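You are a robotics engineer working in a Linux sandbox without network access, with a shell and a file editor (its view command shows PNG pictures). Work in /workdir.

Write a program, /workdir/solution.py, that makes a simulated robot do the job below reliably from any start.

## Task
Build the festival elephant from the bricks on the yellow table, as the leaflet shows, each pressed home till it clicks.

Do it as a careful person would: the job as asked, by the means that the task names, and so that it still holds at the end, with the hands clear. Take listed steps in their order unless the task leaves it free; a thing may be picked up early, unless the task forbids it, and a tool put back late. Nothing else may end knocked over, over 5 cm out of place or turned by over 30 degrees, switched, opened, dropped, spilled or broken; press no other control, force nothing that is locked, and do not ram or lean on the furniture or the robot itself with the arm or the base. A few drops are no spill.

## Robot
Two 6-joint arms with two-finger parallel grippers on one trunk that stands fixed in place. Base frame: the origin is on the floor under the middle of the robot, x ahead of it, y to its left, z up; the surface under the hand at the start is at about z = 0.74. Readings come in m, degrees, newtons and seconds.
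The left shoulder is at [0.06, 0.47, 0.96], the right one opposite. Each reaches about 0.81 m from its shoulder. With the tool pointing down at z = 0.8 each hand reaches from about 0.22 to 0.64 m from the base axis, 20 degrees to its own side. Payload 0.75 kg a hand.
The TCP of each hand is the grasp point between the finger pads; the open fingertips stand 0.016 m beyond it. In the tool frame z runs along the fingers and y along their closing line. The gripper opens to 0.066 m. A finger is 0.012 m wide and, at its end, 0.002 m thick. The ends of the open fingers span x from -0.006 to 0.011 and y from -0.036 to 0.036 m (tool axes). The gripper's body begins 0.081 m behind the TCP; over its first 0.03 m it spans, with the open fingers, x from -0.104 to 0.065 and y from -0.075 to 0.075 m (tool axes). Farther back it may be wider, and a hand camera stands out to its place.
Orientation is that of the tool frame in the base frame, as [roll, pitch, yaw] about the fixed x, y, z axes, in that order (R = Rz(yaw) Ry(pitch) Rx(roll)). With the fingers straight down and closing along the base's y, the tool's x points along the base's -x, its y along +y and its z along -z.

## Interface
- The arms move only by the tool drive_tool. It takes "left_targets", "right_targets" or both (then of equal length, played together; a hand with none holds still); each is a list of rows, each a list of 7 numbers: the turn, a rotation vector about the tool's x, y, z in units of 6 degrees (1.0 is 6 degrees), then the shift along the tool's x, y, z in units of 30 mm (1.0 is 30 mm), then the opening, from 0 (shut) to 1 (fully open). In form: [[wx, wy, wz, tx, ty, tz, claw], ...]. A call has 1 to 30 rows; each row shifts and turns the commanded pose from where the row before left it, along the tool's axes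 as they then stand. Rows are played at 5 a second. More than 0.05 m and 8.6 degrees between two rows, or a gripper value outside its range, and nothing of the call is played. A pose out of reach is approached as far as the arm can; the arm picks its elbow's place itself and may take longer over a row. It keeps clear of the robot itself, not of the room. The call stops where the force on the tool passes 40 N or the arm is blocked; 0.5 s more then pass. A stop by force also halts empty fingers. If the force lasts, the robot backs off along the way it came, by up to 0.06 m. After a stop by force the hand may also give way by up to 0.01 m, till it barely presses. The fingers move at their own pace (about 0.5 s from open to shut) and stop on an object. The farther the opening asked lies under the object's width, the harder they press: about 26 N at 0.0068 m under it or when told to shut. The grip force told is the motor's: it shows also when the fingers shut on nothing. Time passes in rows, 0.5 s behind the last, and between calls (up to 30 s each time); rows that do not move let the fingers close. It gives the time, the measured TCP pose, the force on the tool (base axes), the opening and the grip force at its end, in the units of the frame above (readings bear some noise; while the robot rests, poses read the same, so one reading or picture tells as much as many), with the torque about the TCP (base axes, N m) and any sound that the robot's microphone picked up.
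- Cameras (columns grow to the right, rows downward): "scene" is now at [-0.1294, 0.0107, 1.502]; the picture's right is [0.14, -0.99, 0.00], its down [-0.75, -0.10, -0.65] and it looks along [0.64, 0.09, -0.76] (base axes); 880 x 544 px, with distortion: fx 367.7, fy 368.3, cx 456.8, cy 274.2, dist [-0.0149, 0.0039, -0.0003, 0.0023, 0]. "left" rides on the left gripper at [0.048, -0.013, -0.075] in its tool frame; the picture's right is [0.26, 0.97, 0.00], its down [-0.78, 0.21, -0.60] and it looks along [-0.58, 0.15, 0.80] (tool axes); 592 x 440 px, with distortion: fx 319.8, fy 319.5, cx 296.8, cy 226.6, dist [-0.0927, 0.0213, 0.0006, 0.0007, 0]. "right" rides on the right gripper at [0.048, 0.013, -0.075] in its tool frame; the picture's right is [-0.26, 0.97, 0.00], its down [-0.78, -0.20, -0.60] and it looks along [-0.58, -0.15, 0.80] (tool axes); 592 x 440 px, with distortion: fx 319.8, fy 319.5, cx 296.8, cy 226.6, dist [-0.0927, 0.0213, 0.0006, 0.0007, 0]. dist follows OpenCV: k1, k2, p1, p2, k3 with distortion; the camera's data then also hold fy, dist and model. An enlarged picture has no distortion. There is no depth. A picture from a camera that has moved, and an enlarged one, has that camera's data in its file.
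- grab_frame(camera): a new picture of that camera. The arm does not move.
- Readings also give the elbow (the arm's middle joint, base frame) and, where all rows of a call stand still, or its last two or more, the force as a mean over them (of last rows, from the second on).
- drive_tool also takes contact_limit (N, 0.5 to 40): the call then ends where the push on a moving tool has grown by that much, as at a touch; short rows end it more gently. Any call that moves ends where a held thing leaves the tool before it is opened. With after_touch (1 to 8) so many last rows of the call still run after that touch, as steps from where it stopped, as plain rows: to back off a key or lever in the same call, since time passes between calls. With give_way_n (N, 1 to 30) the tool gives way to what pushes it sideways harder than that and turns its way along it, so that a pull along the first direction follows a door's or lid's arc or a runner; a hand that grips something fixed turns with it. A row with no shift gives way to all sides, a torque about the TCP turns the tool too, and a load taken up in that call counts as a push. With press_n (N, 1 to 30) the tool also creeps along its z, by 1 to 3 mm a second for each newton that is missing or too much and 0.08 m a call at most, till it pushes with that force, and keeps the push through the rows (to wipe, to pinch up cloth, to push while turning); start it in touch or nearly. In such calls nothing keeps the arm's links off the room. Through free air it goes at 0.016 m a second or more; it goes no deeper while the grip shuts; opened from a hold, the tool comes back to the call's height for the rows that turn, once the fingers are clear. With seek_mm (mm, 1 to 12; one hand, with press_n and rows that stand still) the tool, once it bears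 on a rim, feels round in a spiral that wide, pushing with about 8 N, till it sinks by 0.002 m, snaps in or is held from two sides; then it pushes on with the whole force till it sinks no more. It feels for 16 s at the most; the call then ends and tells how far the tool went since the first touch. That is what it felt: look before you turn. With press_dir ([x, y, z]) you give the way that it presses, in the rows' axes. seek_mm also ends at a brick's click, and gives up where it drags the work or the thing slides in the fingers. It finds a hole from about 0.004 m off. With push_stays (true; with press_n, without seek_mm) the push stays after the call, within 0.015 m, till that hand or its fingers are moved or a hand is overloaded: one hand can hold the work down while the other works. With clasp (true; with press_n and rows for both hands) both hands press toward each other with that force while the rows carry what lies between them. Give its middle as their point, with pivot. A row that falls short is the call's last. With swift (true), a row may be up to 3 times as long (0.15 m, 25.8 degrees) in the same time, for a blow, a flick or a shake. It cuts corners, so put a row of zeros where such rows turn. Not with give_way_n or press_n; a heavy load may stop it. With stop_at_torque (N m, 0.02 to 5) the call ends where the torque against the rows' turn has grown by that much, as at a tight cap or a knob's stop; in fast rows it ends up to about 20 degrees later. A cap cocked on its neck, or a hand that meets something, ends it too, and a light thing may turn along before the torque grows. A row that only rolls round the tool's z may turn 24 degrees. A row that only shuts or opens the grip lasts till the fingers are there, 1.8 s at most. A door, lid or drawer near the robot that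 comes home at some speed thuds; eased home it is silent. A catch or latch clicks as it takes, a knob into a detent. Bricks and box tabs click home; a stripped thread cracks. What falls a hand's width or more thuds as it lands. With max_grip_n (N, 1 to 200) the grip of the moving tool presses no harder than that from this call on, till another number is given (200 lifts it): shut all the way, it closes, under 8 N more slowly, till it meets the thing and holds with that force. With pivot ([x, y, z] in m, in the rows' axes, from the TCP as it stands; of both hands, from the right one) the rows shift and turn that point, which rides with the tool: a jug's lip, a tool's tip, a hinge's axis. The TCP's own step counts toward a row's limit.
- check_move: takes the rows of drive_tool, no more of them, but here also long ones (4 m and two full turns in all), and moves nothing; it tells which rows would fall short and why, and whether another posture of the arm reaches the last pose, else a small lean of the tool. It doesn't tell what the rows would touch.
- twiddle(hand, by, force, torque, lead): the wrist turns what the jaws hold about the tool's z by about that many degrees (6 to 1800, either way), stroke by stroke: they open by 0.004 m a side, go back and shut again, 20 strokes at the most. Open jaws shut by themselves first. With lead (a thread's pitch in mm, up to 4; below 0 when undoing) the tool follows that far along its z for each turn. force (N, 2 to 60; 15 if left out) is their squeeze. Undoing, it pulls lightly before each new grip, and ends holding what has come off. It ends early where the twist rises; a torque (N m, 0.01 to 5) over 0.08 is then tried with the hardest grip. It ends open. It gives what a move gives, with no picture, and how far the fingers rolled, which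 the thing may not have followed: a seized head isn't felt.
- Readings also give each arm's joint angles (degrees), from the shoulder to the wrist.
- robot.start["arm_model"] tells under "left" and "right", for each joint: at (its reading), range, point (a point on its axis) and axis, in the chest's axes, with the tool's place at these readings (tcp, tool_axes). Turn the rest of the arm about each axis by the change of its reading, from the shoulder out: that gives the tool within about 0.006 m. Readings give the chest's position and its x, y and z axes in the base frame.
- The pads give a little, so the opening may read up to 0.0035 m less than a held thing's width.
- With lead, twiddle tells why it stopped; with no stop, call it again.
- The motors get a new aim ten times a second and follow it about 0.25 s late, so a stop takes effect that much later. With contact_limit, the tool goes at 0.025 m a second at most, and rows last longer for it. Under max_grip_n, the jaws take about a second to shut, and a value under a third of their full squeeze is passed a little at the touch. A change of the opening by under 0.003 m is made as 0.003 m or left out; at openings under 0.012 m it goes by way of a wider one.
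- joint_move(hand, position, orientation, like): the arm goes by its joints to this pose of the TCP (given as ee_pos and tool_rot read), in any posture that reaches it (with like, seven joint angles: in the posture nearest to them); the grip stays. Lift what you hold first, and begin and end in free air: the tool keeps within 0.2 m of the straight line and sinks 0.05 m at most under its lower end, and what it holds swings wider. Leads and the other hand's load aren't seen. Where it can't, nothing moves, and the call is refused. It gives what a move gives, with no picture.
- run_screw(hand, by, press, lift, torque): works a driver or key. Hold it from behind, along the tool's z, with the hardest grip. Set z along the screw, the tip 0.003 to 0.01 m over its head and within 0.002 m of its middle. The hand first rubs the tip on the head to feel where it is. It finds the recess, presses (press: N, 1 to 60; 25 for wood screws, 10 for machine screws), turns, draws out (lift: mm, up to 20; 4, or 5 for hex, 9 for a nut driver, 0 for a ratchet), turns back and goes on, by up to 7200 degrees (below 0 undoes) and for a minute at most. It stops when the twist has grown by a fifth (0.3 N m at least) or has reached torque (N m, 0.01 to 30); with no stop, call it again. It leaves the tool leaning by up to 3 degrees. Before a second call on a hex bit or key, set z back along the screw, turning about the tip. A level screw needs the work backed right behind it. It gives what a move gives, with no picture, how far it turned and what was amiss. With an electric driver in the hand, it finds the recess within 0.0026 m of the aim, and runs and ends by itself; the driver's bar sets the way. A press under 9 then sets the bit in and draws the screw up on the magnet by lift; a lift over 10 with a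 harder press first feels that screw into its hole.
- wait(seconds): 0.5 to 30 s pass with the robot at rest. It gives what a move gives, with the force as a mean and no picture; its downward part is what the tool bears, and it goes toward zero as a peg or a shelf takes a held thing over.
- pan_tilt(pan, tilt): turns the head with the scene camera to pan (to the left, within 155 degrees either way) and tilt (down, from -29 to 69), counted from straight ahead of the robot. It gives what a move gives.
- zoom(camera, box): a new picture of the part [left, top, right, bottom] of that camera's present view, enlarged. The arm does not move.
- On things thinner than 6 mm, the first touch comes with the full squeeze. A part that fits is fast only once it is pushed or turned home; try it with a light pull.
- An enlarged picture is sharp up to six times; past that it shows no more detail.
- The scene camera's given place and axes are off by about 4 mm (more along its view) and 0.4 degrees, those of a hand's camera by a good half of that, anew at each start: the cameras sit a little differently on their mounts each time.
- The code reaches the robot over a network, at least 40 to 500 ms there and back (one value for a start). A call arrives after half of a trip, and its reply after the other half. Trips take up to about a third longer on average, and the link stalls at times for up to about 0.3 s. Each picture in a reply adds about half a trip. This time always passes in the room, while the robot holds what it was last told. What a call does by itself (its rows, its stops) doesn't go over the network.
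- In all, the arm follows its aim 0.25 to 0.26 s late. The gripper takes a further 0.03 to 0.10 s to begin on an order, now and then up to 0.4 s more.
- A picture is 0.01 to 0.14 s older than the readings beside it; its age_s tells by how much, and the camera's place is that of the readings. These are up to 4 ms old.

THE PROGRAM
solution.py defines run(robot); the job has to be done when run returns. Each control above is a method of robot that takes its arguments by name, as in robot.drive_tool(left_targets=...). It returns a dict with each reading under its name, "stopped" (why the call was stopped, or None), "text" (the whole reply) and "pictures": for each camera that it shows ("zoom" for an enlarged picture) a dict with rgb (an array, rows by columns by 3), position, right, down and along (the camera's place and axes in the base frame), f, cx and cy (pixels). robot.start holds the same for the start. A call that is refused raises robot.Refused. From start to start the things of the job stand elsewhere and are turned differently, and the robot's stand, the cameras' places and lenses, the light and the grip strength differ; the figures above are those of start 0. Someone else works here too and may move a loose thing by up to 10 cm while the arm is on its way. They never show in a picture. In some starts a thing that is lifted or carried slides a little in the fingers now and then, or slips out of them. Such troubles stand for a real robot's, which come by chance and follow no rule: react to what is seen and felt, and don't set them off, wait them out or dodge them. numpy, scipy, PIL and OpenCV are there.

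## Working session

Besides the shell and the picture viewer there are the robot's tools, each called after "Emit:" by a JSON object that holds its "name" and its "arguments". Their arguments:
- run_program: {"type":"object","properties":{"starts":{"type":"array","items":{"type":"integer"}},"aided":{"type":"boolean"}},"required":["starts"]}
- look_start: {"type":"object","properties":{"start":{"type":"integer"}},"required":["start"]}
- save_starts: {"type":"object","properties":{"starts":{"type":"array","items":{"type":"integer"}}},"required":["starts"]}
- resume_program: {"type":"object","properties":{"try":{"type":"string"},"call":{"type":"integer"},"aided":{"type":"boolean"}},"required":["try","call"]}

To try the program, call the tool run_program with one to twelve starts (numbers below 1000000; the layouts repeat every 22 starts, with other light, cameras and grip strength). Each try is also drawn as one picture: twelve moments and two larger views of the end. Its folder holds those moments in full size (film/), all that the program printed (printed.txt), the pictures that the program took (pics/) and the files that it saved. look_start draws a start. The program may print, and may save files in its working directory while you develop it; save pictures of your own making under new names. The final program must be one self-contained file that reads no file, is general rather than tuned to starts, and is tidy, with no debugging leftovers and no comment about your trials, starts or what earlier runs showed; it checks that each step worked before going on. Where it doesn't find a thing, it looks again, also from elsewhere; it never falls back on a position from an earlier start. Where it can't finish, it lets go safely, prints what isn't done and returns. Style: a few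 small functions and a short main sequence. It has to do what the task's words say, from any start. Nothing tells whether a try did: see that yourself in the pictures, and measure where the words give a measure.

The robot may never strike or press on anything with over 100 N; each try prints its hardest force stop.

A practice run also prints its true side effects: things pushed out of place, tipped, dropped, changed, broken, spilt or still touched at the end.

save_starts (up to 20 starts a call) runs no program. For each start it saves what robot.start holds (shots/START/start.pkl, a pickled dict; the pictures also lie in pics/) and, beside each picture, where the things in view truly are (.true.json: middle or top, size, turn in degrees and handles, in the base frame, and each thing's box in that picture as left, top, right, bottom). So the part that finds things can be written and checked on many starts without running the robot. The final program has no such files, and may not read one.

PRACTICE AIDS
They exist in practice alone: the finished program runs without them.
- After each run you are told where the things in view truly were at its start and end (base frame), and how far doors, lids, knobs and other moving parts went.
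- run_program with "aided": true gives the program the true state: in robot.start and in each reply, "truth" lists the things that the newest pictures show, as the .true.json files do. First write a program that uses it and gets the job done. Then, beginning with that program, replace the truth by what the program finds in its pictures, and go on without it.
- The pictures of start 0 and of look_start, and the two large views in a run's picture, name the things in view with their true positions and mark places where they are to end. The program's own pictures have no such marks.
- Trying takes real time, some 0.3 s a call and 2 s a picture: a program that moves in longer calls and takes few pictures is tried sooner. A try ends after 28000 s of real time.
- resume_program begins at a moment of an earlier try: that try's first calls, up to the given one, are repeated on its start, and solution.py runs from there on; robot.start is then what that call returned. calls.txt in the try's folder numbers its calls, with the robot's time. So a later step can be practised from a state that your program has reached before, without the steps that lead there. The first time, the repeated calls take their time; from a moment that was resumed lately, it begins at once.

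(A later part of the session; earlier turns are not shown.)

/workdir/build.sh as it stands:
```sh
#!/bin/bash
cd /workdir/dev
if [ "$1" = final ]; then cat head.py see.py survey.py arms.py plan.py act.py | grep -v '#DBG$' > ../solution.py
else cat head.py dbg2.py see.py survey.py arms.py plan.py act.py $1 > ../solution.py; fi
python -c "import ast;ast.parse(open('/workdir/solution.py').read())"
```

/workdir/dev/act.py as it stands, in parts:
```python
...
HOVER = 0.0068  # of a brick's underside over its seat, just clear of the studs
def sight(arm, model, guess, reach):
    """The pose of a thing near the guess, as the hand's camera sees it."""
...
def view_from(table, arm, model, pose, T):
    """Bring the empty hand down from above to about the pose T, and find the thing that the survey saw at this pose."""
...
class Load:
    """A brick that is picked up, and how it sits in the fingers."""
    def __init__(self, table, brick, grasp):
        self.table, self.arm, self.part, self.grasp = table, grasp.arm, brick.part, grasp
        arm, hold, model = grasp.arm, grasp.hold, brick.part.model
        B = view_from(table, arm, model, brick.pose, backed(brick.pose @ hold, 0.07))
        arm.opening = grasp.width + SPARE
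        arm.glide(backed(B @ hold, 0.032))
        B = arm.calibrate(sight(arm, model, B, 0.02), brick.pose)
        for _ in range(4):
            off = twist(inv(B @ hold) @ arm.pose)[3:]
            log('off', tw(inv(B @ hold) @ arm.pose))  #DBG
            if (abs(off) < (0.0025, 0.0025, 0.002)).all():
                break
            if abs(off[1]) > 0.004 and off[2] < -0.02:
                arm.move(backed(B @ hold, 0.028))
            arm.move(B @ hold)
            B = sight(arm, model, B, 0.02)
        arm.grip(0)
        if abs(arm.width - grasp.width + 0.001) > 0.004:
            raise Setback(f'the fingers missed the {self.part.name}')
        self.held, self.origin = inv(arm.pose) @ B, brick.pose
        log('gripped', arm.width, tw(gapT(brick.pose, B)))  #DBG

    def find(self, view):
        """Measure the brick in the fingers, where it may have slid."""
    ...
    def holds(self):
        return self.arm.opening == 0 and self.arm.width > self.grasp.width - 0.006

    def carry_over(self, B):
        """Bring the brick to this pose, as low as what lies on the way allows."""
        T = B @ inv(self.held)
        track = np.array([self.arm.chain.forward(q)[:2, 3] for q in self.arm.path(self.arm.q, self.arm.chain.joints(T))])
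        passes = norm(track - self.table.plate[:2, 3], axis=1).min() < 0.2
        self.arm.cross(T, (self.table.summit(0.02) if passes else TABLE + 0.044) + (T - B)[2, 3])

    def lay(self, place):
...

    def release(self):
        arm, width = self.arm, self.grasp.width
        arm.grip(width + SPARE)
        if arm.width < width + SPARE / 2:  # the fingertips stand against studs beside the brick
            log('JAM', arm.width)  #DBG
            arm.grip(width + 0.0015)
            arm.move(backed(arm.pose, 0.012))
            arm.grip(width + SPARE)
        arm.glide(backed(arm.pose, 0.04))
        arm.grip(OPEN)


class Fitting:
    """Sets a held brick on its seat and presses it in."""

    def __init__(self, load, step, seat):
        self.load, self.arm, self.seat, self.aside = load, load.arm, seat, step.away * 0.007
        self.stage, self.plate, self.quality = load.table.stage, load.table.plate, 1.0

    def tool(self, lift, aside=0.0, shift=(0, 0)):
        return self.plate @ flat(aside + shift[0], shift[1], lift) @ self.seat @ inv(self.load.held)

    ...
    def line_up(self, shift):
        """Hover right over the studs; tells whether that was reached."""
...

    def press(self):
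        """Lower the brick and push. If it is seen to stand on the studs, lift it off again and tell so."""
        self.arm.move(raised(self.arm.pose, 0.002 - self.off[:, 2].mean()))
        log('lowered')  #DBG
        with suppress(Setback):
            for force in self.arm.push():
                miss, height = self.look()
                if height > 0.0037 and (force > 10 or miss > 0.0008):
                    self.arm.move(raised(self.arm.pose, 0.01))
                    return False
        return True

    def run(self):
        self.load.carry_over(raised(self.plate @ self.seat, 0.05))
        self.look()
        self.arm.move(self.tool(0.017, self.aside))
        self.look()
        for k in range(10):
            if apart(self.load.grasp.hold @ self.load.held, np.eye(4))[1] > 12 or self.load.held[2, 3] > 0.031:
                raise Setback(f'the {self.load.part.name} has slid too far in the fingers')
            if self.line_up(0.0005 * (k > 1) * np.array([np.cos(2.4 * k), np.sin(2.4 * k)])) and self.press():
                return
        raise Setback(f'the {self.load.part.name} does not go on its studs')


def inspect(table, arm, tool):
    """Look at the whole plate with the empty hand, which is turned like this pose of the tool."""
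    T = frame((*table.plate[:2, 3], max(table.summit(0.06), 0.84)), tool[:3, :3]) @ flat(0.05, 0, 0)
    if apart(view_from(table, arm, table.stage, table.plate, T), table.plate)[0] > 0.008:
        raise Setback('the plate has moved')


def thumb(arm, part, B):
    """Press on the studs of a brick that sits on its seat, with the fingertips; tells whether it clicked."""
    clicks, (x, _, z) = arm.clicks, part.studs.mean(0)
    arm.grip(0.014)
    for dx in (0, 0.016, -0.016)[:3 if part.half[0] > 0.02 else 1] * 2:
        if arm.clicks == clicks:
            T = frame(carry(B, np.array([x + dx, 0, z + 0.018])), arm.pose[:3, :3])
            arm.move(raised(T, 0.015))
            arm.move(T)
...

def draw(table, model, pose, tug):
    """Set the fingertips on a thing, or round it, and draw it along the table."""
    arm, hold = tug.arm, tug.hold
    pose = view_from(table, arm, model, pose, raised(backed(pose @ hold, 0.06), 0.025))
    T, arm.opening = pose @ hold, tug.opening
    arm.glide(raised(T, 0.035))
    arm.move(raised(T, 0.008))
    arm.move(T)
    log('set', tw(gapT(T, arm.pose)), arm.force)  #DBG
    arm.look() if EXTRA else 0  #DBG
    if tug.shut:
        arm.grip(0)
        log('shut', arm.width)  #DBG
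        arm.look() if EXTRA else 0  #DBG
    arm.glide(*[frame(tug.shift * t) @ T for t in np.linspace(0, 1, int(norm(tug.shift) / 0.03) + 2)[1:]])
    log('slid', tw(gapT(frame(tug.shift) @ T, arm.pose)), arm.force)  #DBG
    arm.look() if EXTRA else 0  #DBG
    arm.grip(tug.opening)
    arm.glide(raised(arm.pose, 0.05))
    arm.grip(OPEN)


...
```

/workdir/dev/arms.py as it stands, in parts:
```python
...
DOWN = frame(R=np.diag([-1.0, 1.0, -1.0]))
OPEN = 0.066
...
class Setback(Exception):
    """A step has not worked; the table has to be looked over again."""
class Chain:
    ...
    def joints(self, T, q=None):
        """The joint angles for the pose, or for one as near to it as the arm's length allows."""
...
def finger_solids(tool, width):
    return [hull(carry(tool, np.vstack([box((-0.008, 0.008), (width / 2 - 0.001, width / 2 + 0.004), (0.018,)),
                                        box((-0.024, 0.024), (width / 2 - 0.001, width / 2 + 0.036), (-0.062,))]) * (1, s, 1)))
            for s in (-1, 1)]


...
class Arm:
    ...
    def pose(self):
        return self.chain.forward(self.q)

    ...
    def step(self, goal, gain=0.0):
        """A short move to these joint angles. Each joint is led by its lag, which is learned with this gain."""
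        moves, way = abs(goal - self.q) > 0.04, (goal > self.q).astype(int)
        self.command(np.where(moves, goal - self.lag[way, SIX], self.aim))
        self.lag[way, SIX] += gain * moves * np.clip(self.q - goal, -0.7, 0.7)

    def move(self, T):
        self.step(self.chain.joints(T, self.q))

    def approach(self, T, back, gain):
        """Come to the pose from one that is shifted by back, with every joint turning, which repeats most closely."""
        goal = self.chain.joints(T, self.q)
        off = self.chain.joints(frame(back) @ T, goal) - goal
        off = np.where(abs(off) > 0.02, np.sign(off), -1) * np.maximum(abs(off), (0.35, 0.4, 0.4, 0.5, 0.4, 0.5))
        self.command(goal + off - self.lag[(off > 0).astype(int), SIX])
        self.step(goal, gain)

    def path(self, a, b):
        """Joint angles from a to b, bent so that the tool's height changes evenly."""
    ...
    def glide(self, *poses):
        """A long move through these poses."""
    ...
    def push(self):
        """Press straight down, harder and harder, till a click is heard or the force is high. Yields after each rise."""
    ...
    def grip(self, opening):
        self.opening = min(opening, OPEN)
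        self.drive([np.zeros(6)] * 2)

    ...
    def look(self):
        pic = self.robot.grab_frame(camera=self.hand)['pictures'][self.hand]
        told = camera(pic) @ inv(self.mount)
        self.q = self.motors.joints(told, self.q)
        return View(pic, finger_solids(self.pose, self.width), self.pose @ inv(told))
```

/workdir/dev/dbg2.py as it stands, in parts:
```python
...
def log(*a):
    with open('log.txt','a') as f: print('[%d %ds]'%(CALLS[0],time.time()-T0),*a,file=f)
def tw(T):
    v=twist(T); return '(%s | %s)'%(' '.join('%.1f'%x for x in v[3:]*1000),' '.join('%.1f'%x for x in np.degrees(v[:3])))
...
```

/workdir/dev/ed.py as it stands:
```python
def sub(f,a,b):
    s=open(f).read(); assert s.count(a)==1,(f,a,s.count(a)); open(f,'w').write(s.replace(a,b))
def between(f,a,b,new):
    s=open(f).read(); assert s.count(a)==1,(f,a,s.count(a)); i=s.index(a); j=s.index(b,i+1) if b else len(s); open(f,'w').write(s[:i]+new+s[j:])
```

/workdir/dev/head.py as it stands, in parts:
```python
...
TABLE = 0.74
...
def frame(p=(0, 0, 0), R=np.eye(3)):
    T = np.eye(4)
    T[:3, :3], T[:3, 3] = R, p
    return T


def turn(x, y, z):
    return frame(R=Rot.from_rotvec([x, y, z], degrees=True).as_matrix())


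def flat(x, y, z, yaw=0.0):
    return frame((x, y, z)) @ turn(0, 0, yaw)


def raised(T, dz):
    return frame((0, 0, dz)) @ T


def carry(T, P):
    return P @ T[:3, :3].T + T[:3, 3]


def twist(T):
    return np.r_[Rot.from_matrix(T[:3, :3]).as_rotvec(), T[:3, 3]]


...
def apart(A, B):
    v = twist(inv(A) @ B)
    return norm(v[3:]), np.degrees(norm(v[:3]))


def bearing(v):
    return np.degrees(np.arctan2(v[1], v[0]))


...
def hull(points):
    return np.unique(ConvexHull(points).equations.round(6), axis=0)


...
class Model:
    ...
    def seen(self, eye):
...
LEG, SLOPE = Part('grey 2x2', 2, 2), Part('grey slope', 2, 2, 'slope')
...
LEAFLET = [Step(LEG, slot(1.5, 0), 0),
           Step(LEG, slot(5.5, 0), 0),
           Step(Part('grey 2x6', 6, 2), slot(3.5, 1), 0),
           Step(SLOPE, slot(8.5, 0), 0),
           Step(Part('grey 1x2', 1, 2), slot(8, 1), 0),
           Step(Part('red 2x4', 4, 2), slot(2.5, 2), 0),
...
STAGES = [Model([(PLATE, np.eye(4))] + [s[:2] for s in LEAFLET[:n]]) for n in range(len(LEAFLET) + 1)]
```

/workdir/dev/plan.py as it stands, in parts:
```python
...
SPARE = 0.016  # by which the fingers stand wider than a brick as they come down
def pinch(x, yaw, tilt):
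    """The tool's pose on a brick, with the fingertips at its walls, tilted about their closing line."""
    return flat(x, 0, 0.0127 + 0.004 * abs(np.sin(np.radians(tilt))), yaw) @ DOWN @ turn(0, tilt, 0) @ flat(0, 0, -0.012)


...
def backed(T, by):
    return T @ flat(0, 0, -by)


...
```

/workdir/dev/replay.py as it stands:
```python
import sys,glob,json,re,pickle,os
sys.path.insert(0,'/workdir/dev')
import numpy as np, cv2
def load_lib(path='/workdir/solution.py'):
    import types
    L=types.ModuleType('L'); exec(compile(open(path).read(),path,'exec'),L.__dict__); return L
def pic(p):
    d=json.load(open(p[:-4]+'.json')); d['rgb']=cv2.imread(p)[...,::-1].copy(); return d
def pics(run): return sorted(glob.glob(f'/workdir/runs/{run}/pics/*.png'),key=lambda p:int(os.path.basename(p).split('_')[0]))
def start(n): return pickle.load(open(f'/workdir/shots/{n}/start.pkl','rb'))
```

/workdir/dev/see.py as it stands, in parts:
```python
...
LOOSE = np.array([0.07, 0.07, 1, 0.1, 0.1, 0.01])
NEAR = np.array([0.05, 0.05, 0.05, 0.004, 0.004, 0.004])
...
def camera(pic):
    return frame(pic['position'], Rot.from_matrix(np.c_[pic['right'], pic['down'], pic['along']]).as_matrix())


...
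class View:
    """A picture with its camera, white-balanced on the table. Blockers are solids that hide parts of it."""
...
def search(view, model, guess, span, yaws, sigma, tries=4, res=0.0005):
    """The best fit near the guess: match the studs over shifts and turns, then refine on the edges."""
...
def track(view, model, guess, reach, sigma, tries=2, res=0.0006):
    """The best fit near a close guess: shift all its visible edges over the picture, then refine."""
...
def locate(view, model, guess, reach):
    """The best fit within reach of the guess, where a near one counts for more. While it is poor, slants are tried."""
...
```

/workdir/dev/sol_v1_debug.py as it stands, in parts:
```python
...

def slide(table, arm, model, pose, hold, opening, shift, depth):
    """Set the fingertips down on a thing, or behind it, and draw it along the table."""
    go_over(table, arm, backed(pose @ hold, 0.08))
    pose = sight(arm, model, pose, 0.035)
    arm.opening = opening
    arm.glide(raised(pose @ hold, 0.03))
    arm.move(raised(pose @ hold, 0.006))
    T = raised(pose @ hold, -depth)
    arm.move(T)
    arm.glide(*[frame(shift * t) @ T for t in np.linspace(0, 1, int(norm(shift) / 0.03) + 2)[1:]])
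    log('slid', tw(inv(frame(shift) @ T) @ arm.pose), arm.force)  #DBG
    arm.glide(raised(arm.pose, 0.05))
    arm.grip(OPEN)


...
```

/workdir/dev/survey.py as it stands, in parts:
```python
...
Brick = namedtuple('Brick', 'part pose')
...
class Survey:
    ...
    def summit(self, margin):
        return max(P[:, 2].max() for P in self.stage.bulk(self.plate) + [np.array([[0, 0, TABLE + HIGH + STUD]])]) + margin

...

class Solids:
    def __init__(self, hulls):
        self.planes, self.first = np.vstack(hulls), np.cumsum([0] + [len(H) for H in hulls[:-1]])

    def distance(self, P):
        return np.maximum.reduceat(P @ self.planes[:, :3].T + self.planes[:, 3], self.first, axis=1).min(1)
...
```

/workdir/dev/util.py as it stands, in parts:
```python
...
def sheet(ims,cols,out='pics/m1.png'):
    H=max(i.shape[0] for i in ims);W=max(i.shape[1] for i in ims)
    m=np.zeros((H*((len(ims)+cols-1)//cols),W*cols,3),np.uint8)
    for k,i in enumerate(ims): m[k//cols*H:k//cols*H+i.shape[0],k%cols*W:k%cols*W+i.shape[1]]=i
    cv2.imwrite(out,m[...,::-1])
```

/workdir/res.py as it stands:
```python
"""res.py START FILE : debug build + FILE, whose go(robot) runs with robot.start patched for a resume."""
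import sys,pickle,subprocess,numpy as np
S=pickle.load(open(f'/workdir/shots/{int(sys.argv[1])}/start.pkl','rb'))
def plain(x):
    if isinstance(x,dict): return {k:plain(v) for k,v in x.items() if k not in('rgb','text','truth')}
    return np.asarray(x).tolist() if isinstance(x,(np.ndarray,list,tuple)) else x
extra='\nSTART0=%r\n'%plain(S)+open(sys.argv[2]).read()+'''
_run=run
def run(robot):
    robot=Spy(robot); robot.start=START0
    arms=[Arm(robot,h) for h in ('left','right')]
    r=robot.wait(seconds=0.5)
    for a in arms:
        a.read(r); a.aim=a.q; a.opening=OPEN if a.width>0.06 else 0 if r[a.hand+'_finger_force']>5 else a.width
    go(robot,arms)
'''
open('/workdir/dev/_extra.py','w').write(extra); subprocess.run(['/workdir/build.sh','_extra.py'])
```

Emit:
{"name": "resume_program", "arguments": {"try": "025_start11", "call": 197}}

```text
start 11: the program ran to its end; ended at 257 s after 29 calls; force stops 1, the hardest at 48 N; side effects: none; picture: runs/026_start11/film.png
truly, at the start (base frame, m): green base plate middle [0.354, 0.065, 0.745], turned -67.0 degrees; grey two-by-two brick middle [0.637, 0.125, 0.752], turned -129.0 degrees; grey two-by-two brick middle [0.568, -0.179, 0.752], turned 100.0 degrees; grey two-by-six brick middle [0.39, 0.431, 0.752], turned -27.0 degrees; grey two-by-two sloped brick middle [0.486, 0.056, 0.752], turned 98.0 degrees; grey one-by-two brick middle [0.5, 0.222, 0.752], turned -15.0 degrees; red two-by-four brick middle [0.492, -0.091, 0.752], turned 143.0 degrees; grey two-by-four brick middle [0.573, 0.009, 0.752], turned 38.0 degrees; pink two-by-four brick middle [0.219, -0.08, 0.752], turned 94.0 degrees; grey two-by-two sloped brick middle [0.418, 0.198, 0.752], turned -27.0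 degrees; blue two-by-two brick middle [0.438, 0.272, 0.752], turned -1.0 degrees; orange round brick middle [0.519, 0.128, 0.752], turned 68.0 degrees
truly, at the end (base frame, m): green base plate middle [0.369, 0.172, 0.745], turned -67.0 degrees; grey two-by-two brick middle [0.388, 0.128, 0.758], turned -157.0 degrees; grey two-by-two brick middle [0.362, 0.187, 0.758], turned 113.0 degrees; grey two-by-six brick middle [0.39, 0.431, 0.752], turned -27.0 degrees; grey two-by-two sloped brick middle [0.486, 0.056, 0.752], turned 98.0 degrees; grey one-by-two brick middle [0.5, 0.222, 0.752], turned -15.0 degrees; red two-by-four brick middle [0.492, -0.091, 0.752], turned 143.0 degrees; grey two-by-four brick middle [0.573, 0.009, 0.752], turned 38.0 degrees; pink two-by-four brick middle [0.219, -0.08, 0.752], turned 94.0 degrees; grey two-by-two sloped brick middle [0.525, 0.307, 0.752], turned 10.0 degrees; blue two-by-two brick middle [0.438, 0.272, 0.752], turned -1.0 degrees; orange round brick middle [0.519, 0.128, 0.752], turned 68.0 degrees
```

```bash
cd /workdir; cat runs/026_start11/log.txt | cut -c1-150; python - <<'E'
import sys; sys.path.insert(0,'dev')
from replay import *
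from util import sheet
P=[p for p in pics('026_start11') if 'zoom' in p][-3:]
sheet([pic(p)['rgb'] for p in P]+[pic('runs/025_start11/pics/%d_left.png'%n)['rgb'] for n in (195,204)],3)
E
```

```text
[13 191s] SURVEY 2 plate q 0.90 [0.364 0.174] 8 unknown []
[15 195s] sight green plate 0.83 (5.3 5.1 -0.4 | 1.4 0.7 -1.4)
[15 195s]   bias [-0.3 -0.3 -0.5  0.8 -0.6  0.5] [-10.4   1.5  -4.4]
[17 198s] sight green plate 0.84 (0.1 -0.3 -0.0 | -0.0 -0.1 -0.0)
[20 201s] sight green plate 0.84 (-0.0 -0.2 0.4 | 0.0 -0.1 0.0)
[22 203s] w 0.0305
[24 207s] plate after lift 0.6300406129283032 (-6.2 13.6 12.9 | -0.4 -0.4 0.4)
[27 213s] w 0.0335
[29 214s] w 0.066
```

View /workdir/pics/m1.png

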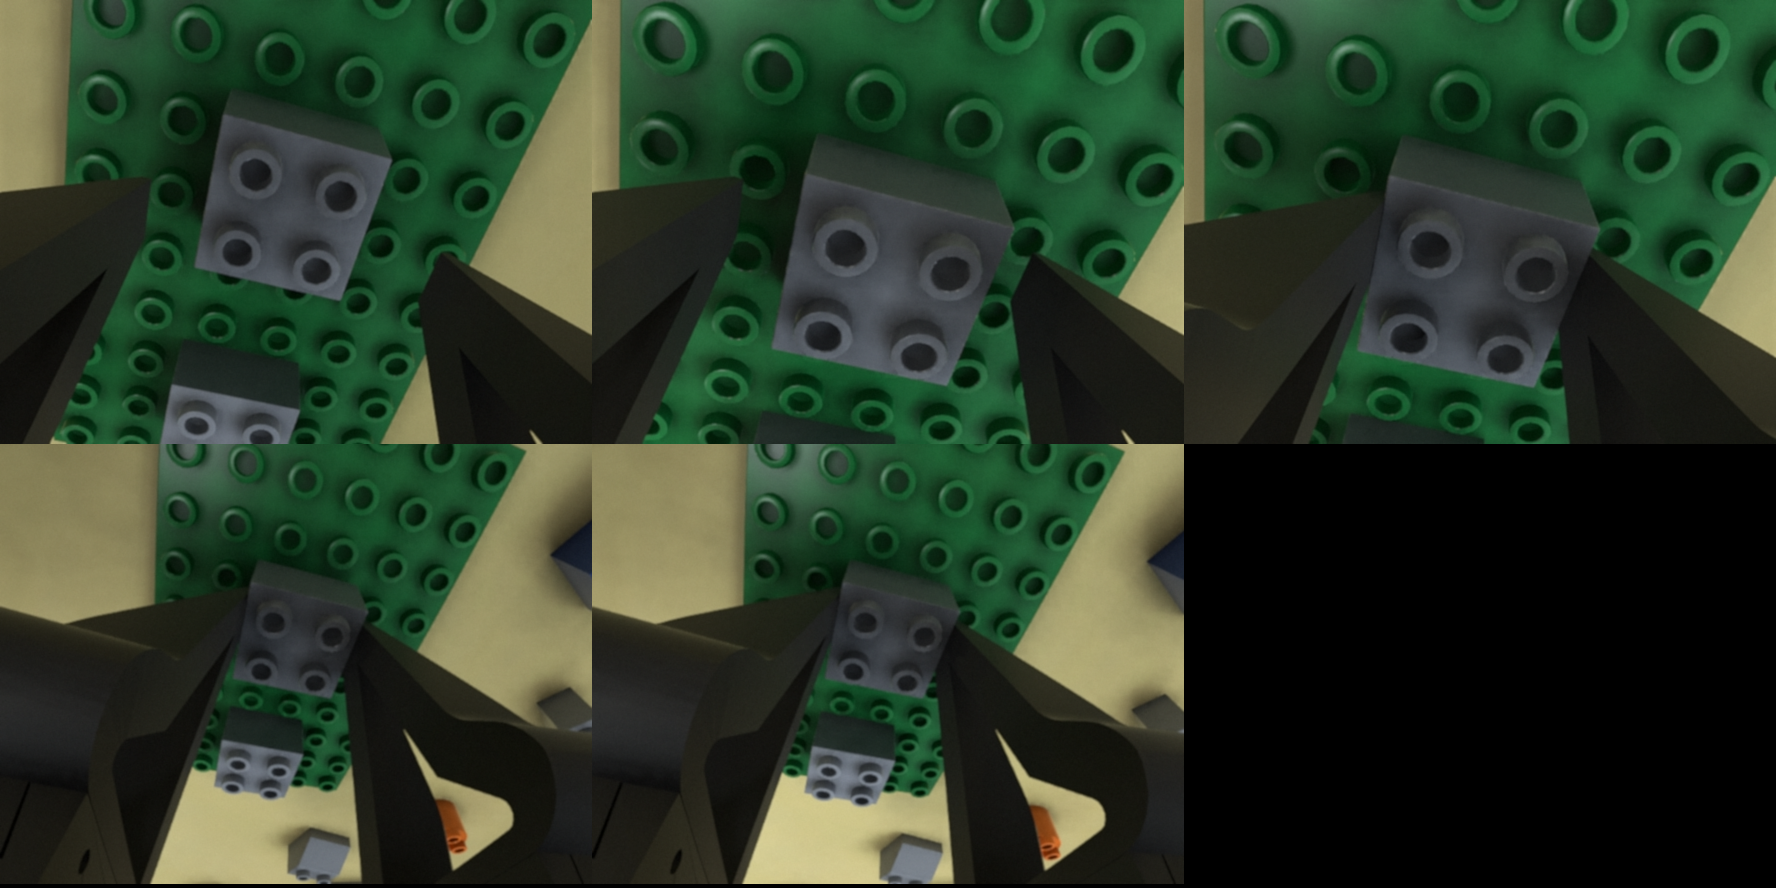

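```bash
cd /workdir; cat > solution.py <<'E'
def run(robot):
    s=robot.start
    print([k for k in s if not k.startswith(('left_','right_'))]); print(s['text'][:200].replace('\n',' | '),'...',s['text'][-300:].replace('\n',' | '))
    r=robot.grab_frame(camera='left'); print(list(r), r['text'][:300])
    r=robot.wait(seconds=0.5); print(r.get('heard'))
E
```

```text
(no output)
```

Emit:
{"name": "resume_program", "arguments": {"try": "025_start11", "call": 174}}

```text
start 11: the program ran to its end; ended at 203 s after 2 calls; force stops 0; side effects: elephant is still touched; picture: runs/027_start11/film.png
truly, at the start (base frame, m): green base plate middle [0.354, 0.065, 0.745], turned -67.0 degrees; grey two-by-two brick middle [0.637, 0.125, 0.752], turned -129.0 degrees; grey two-by-two brick middle [0.568, -0.179, 0.752], turned 100.0 degrees; grey two-by-six brick middle [0.39, 0.431, 0.752], turned -27.0 degrees; grey two-by-two sloped brick middle [0.486, 0.056, 0.752], turned 98.0 degrees; grey one-by-two brick middle [0.5, 0.222, 0.752], turned -15.0 degrees; red two-by-four brick middle [0.492, -0.091, 0.752], turned 143.0 degrees; grey two-by-four brick middle [0.573, 0.009, 0.752], turned 38.0 degrees; pink two-by-four brick middle [0.219, -0.08, 0.752], turned 94.0 degrees; grey two-by-two sloped brick middle [0.418, 0.198, 0.752], turned -27.0 degrees; blue two-by-two brick middle [0.438, 0.272, 0.752], turned -1.0 degrees; orange round brick middle [0.519, 0.128, 0.752], turned 68.0 degrees
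truly, at the end (base frame, m): green base plate middle [0.371, 0.174, 0.745], turned -67.0 degrees; grey two-by-two brick middle [0.39, 0.13, 0.758], turned -157.0 degrees; grey two-by-two brick middle [0.365, 0.189, 0.758], turned 113.0 degrees; grey two-by-six brick middle [0.39, 0.431, 0.752], turned -27.0 degrees; grey two-by-two sloped brick middle [0.486, 0.056, 0.752], turned 98.0 degrees; grey one-by-two brick middle [0.5, 0.222, 0.752], turned -15.0 degrees; red two-by-four brick middle [0.492, -0.091, 0.752], turned 143.0 degrees; grey two-by-four brick middle [0.573, 0.009, 0.752], turned 38.0 degrees; pink two-by-four brick middle [0.219, -0.08, 0.752], turned 94.0 degrees; grey two-by-two sloped brick middle [0.525, 0.307, 0.752], turned 10.0 degrees; blue two-by-two brick middle [0.438, 0.272, 0.752], turned -1.0 degrees; orange round brick middle [0.519, 0.128, 0.752], turned 68.0 degrees
['stopped', 'text', 'time', 'chest position', 'chest axes', 'head pan, tilt', 'pictures', 'arm_model']
time: 201.3 | left_ee_pos: [0.3664, 0.1925, 0.7691] | left_tool_rot: [-179.8, -1.9, 111.4] | left_force: [3.3, -2.6, 17.5] | left_ft_torque: [-0.03, 0.13, 0.01] | left_width: 0.0305 | left_finger_force: 29.0 | left ... -0.06, 0.0] | right_width: 0.066 | right_finger_force: 0.0 | right_joint angles: [-3.1, -20.8, 0.0, 113.7, 7.1, 89.8, 2.4] | right_elbow: [0.0091, -0.4671, 1.2617] | chest position: [-0.0002, 0.0, 0.9602] | chest axes: [[1.0, 0.0, 0.0001], [0.0, 1.0, 0.0002], [-0.0001, -0.0002, 1.0]] | head pan, tilt: [0.0, 52.0]
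['stopped', 'text', 'taken', 'pictures'] taken
None
```

```bash
cd /workdir; cat > dev/r5.py <<'E'
def go(robot,arms):
    arm=arms[0]
    P=flat(0.367,0.176,TABLE,113); step=LEAFLET[1]
    for k in range(3):
        v=arm.look()
        B=locate(v,LEG.model,arm.pose@inv(pinch(0,0,0)),0.01)
        v.blockers.append(hull(carry(B.pose,LEG.envelope*1.06)))
        f=max((track(v,STAGES[1],B.pose@turn(0,0,y)@inv(step.slot)@flat(0,0,-z),0.003,LOOSE) for y in (0,180) for z in (0,0.004,0.008)),key=lambda f:f.quality)
        print(k,round(B.quality,2),round(f.quality,2),tw(inv(f.pose@step.slot)@B.pose),'z',arm.pose[2,3].round(4),arm.force)
        if k<2: arm.move(raised(arm.pose,0.005))
E
python res.py 11 dev/r5.py
```

```text
(no output)
```

Emit:
{"name": "resume_program", "arguments": {"try": "025_start11", "call": 174}}

```text
start 11: the program ran to its end; ended at 207 s after 6 calls; force stops 0; side effects: elephant is still touched; picture: runs/028_start11/film.png
truly, at the start (base frame, m): green base plate middle [0.354, 0.065, 0.745], turned -67.0 degrees; grey two-by-two brick middle [0.637, 0.125, 0.752], turned -129.0 degrees; grey two-by-two brick middle [0.568, -0.179, 0.752], turned 100.0 degrees; grey two-by-six brick middle [0.39, 0.431, 0.752], turned -27.0 degrees; grey two-by-two sloped brick middle [0.486, 0.056, 0.752], turned 98.0 degrees; grey one-by-two brick middle [0.5, 0.222, 0.752], turned -15.0 degrees; red two-by-four brick middle [0.492, -0.091, 0.752], turned 143.0 degrees; grey two-by-four brick middle [0.573, 0.009, 0.752], turned 38.0 degrees; pink two-by-four brick middle [0.219, -0.08, 0.752], turned 94.0 degrees; grey two-by-two sloped brick middle [0.418, 0.198, 0.752], turned -27.0 degrees; blue two-by-two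 brick middle [0.438, 0.272, 0.752], turned -1.0 degrees; orange round brick middle [0.519, 0.128, 0.752], turned 68.0 degrees
truly, at the end (base frame, m): green base plate middle [0.371, 0.175, 0.755], turned -67.0 degrees; grey two-by-two brick middle [0.39, 0.131, 0.767], turned -157.0 degrees; grey two-by-two brick middle [0.365, 0.19, 0.768], turned 113.0 degrees; grey two-by-six brick middle [0.39, 0.431, 0.752], turned -27.0 degrees; grey two-by-two sloped brick middle [0.486, 0.056, 0.752], turned 98.0 degrees; grey one-by-two brick middle [0.5, 0.222, 0.752], turned -15.0 degrees; red two-by-four brick middle [0.492, -0.091, 0.752], turned 143.0 degrees; grey two-by-four brick middle [0.573, 0.009, 0.752], turned 38.0 degrees; pink two-by-four brick middle [0.219, -0.08, 0.752], turned 94.0 degrees; grey two-by-two sloped brick middle [0.525, 0.307, 0.752], turned 10.0 degrees; blue two-by-two brick middle [0.438, 0.272, 0.752], turned -1.0 degrees; orange round brick middle [0.519, 0.128, 0.752], turned 68.0 degrees
0 0.75 0.85 (0.0 0.2 0.6 | 1.3 -0.2 179.9) z 0.7692 [ 3.  -2.2 18. ]
1 0.75 0.85 (0.1 0.2 0.8 | 0.9 -0.2 179.9) z 0.7729 [ 0.8 -1.6 -2.3]
2 0.75 0.85 (0.1 0.2 0.8 | 0.8 -0.1 179.9) z 0.7786 [-0.1  1.  -2.3]
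```

```bash
cd /workdir
python - <<'E'
import sys; sys.path.insert(0,'dev')
from replay import *
from util import sheet
P=pics('025_start18'); out=[]
for a,b in zip(P,P[1:]):
    if 'zoom' in a and 'left' in b: out.append(b)
print([os.path.basename(p) for p in out])
sheet([cv2.resize(pic(out[i])['rgb'],None,fx=0.75,fy=0.75) for i in (4,7,8,10,11,12,15,16)],4)
E
```

```text
['015_left.png', '043_left.png', '072_left.png', '096_left.png', '125_left.png', '216_left.png', '245_left.png', '286_left.png', '328_left.png', '389_left.png', '461_left.png', '533_left.png', '620_left.png', '661_left.png', '688_left.png', '764_left.png', '802_left.png']
```

View /workdir/pics/m1.png

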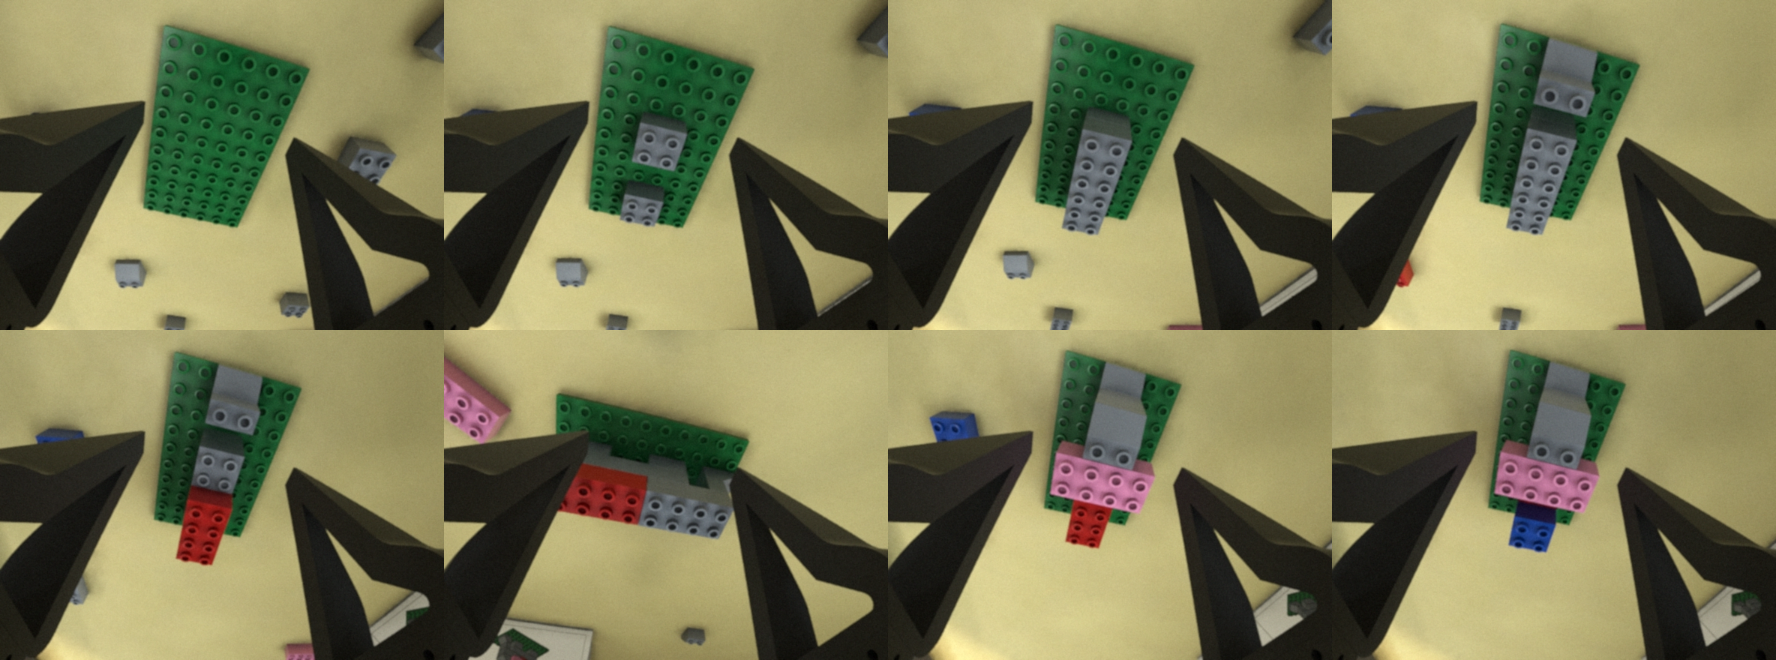

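```bash
cd /workdir/dev; python - <<'E'
from ed import *
sub('plan.py','0.0127 + 0.004 * abs','0.0135 + 0.0035 * abs')
between('act.py','        for _ in range(4):\n            off = twist','        arm.grip(0)','''        for k in range(5):
            off = twist(inv(B @ hold) @ arm.pose)[3:]
            log('off', tw(inv(B @ hold) @ arm.pose))  #DBG
            if (abs(off + (0, 0, 0.0002)) < (0.0025, 0.0025, 0.0018)).all():
                break
            if k:
                arm.approach(B @ hold, -0.006 * (B @ hold)[:3, 2], 0.6)
            else:
                if abs(off[1]) > 0.004:
                    arm.move(backed(B @ hold, 0.028))
                arm.move(backed(B @ hold, 0.0012))
            B = sight(arm, model, B, 0.02)
''')
between('act.py','    def release(self):','class Fitting:','''    def release(self):
        """Open just a little at first, so that the fingertips can't jam between studs beside the brick."""
        self.arm.grip(self.grasp.width + 0.002)
        self.arm.move(backed(self.arm.pose, 0.008))
        self.arm.opening = self.grasp.width + SPARE
        self.arm.glide(backed(self.arm.pose, 0.035))
        self.arm.grip(OPEN)


''')
between('act.py','    def press(self):','def slide(' if 0 else 'def draw(','''    def press(self):
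        """Lower the brick and push. If it is seen to stand on the studs, lift it off again and tell so."""
        self.arm.move(raised(self.arm.pose, 0.002 - self.off[:, 2].mean()))
        log('lowered')  #DBG
        height = HOVER
        with suppress(Setback):
            for force in self.arm.push():
                if height > 0.003:
                    miss, height = self.look()
                if height > 0.0037 and (force > 10 or miss > 0.0008):
                    self.arm.move(raised(self.arm.pose, 0.01))
                    return False
        return True

    def clicked(self):
        return self.arm.clicks > self.clicks

    def pull(self):
        """A click may go unheard, so try with a light pull: a brick that is fast takes the plate along."""
        down = self.arm.pose
        self.arm.move(raised(down, 0.008))
        view = self.arm.look()
        self.load.find(view)
        guesses = self.plate, self.arm.pose @ inv(down) @ self.plate
        plate = max((track(view, self.stage, T, 0.003, NEAR) for T in guesses), key=lambda fit: fit.quality).pose
        fast = (inv(plate @ self.seat) @ self.arm.pose @ self.load.held)[2, 3] < 0.002
        log('PULL', fast, tw(inv(plate @ self.seat) @ self.arm.pose @ self.load.held), (self.arm.pose - down)[2, 3])  #DBG
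        if fast:
            self.arm.move(down)
        return fast

    def run(self):
        """Tells whether the brick is fast. If not, it sits on its seat, but the grip could not press it home."""
        self.load.carry_over(raised(self.plate @ self.seat, 0.05))
        self.look()
        self.arm.move(self.tool(0.017, self.aside))
        self.look()
        pulled = False
        for k in range(10):
            if apart(self.load.grasp.hold @ self.load.held, np.eye(4))[1] > 12 or self.load.held[2, 3] > 0.031:
                raise Setback(f'the {self.load.part.name} has slid too far in the fingers')
            if self.line_up(0.0005 * (k > 1) * np.array([np.cos(2.4 * k), np.sin(2.4 * k)])) and self.press():
                if self.clicked() or pulled:
                    return self.clicked()
                if self.pull():
                    return True
                pulled = True
        raise Setback(f'the {self.load.part.name} does not go on its studs')


def thumb(arm, part, B):
    """Press with the fingertips on the studs of a brick that sits on its seat; tells whether it clicked."""
    clicks, (x, _, z) = arm.clicks, part.studs.mean(0)
    log('THUMB', part.name)  #DBG
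    arm.grip(0.014)
    for dx in (0, 0.016, -0.016) if part.half[0] > 0.02 else (0, 0):
        if arm.clicks == clicks:
            T = frame(carry(B, np.array([x + dx, 0, z + 0.018])), arm.pose[:3, :3])
            arm.glide(raised(T, 0.015))
            arm.move(T)
            with suppress(Setback):
                list(arm.push())
            arm.move(raised(T, 0.02))
    arm.grip(OPEN)
    return arm.clicks > clicks


def put_on(table, step, brick, grasp, seat):
    load = Load(table, brick, grasp)
    fitting = Fitting(load, step, seat)
    try:
        fast = fitting.run()
    except Setback:
        fast = fitting.clicked()
        if not fast:
            if load.holds():
                load.lay(load.origin)
            raise
    load.release()
    if not fast and not thumb(load.arm, step.part, fitting.plate @ seat):
        raise Setback(f'the {step.part.name} does not click')


def inspect(table, arm, step):
    """Look at the whole plate with the empty hand. Returns a loose brick that lies on it, or None."""
    options = [frame((*table.plate[:2, 3], max(table.summit(0.06), 0.84))) @ turn(0, 0, bearing(table.plate[:, 0]) + yaw)
               @ DOWN @ flat(0.05, 0, 0) for yaw in (0, 180)]
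    T = min(options, key=lambda T: abs(arm.chain.joints(T)[5]))
    plate = view_from(table, arm, table.stage, table.plate, T)
    if apart(plate, table.plate)[0] > 0.008:
        raise Setback('the plate has moved')
    stray = table.missing() and find_stray(arm.look(), table.stage, plate, table.missing())
    return stray and Brick(stray.part, table.plate @ inv(plate) @ stray.pose)


''')
sub('act.py','self.stage, self.plate, self.quality = load.table.stage, load.table.plate, 1.0','self.stage, self.plate, self.quality, self.clicks = load.table.stage, load.table.plate, 1.0, load.arm.clicks')
sub('survey.py','''class Solids:''','''def find_stray(view, stage, plate, parts):
    """One of these parts that lies loose on the plate or on its bricks; None if none is seen."""
    found, solids = [(0.6, None)], Solids(stage.solids)
    for part, z in product(parts, np.unique(stage.studs[:, 2].round(4))):
        fit = search(view, part.model, plate @ flat(0, 0, z - 0.002), 0.085, range(0, part.period, 5), LOOSE)
        core = carry(inv(plate) @ fit.pose, part.studs * (1, 1, 0.4))
        log('   stray', part.name, z, round(fit.quality, 2), solids.distance(core).min().round(3)) if fit.quality > 0.5 else 0  #DBG
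        if solids.distance(core).min() > 0.002:
            found.append((fit.quality, Brick(part, fit.pose)))
    return max(found, key=lambda f: f[0])[1]


class Solids:''')
E
cat > t31.py <<'E'
from replay import *
L=load_lib(); L.log=print; np.set_printoptions(precision=3,suppress=True)
import time
for k,n in zip((0,2,3,4,6,7,9,10),('125','286','328','389','533','620','764','802')):
    v=L.View(pic(f'/workdir/runs/025_start18/pics/{n}_left.png'))
    T=L.camera(pic(f'/workdir/runs/025_start18/pics/{n}_left.png'))@L.inv(L.frame(*[np.array(x) for x in ((0.048,-0.013,-0.075),np.array([[0.26,0.97,0],[-0.78,0.21,-0.6],[-0.58,0.15,0.8]]).T)]))
    v.blockers=L.finger_solids(T,0.066)
    f=max((L.locate(v,L.STAGES[k],L.flat(0.446,0.199,0.74,y),0.035) for y in (89,-91)),key=lambda f:f.quality)
    print('stage',k,round(f.quality,2)); t0=time.time()
    if k: s=L.find_stray(v,L.STAGES[k-1],f.pose,[L.LEAFLET[k-1].part]); print('  last:',s and L.tw(L.inv(f.pose@L.LEAFLET[k-1].slot)@s.pose))
    L.log=lambda *a: a[-1]>0.002 and print(*a)
    s=L.find_stray(v,L.STAGES[k],f.pose,{x.part for x in L.LEAFLET[k:]}); print('  false:',s and s.part.name,round(time.time()-t0,1)); L.log=print
E
cd ..; ./build.sh; cd dev; python t31.py
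```

```text
stage 0 0.83
  false: None 1.0
stage 2 0.8
   stray grey 2x2 0.0107 0.84 0.012
   stray grey 2x2 0.0299 0.84 0.013
  last: (1.3 0.5 3.1 | 0.5 0.7 -0.2)
  false: None 2.5
stage 3 0.76
   stray grey 2x6 0.0107 0.79 0.011
   stray grey 2x6 0.0299 0.79 0.011
  last: (2.5 0.6 2.6 | 1.0 -1.3 0.1)
  false: None 3.2
stage 4 0.73
   stray grey slope 0.0107 0.79 0.013
   stray grey slope 0.0299 0.72 -0.006
  last: (0.4 0.2 3.6 | 0.5 2.3 -0.4)
  false: None 3.4
stage 6 0.7
   stray red 2x4 0.0107 0.67 -0.006
   stray red 2x4 0.0299 0.68 -0.007
   stray red 2x4 0.0491 0.76 0.008
  last: (-1.1 -0.0 -0.7 | -1.1 0.2 -179.3)
  false: None 3.0
stage 7 0.71
   stray grey 2x4 0.0299 0.72 0.008
   stray grey 2x4 0.0491 0.72 0.008
   stray grey 2x4 0.0683 0.72 0.008
  last: (-0.1 0.2 0.4 | 0.3 -0.1 -179.9)
  false: None 2.6
stage 9 0.38
   stray grey slope 0.0491 0.71 0.008
   stray grey slope 0.0683 0.71 0.008
   stray grey slope 0.0875 0.53 0.01
  last: (-0.3 0.0 -0.4 | 0.1 3.8 0.9)
  false: None 1.6
stage 10 0.27
   stray blue 2x2 0.0491 0.73 -0.001
   stray blue 2x2 0.0683 0.73 -0.002
   stray blue 2x2 0.0875 0.74 -0.002
  last: None
  false: None 1.0
```

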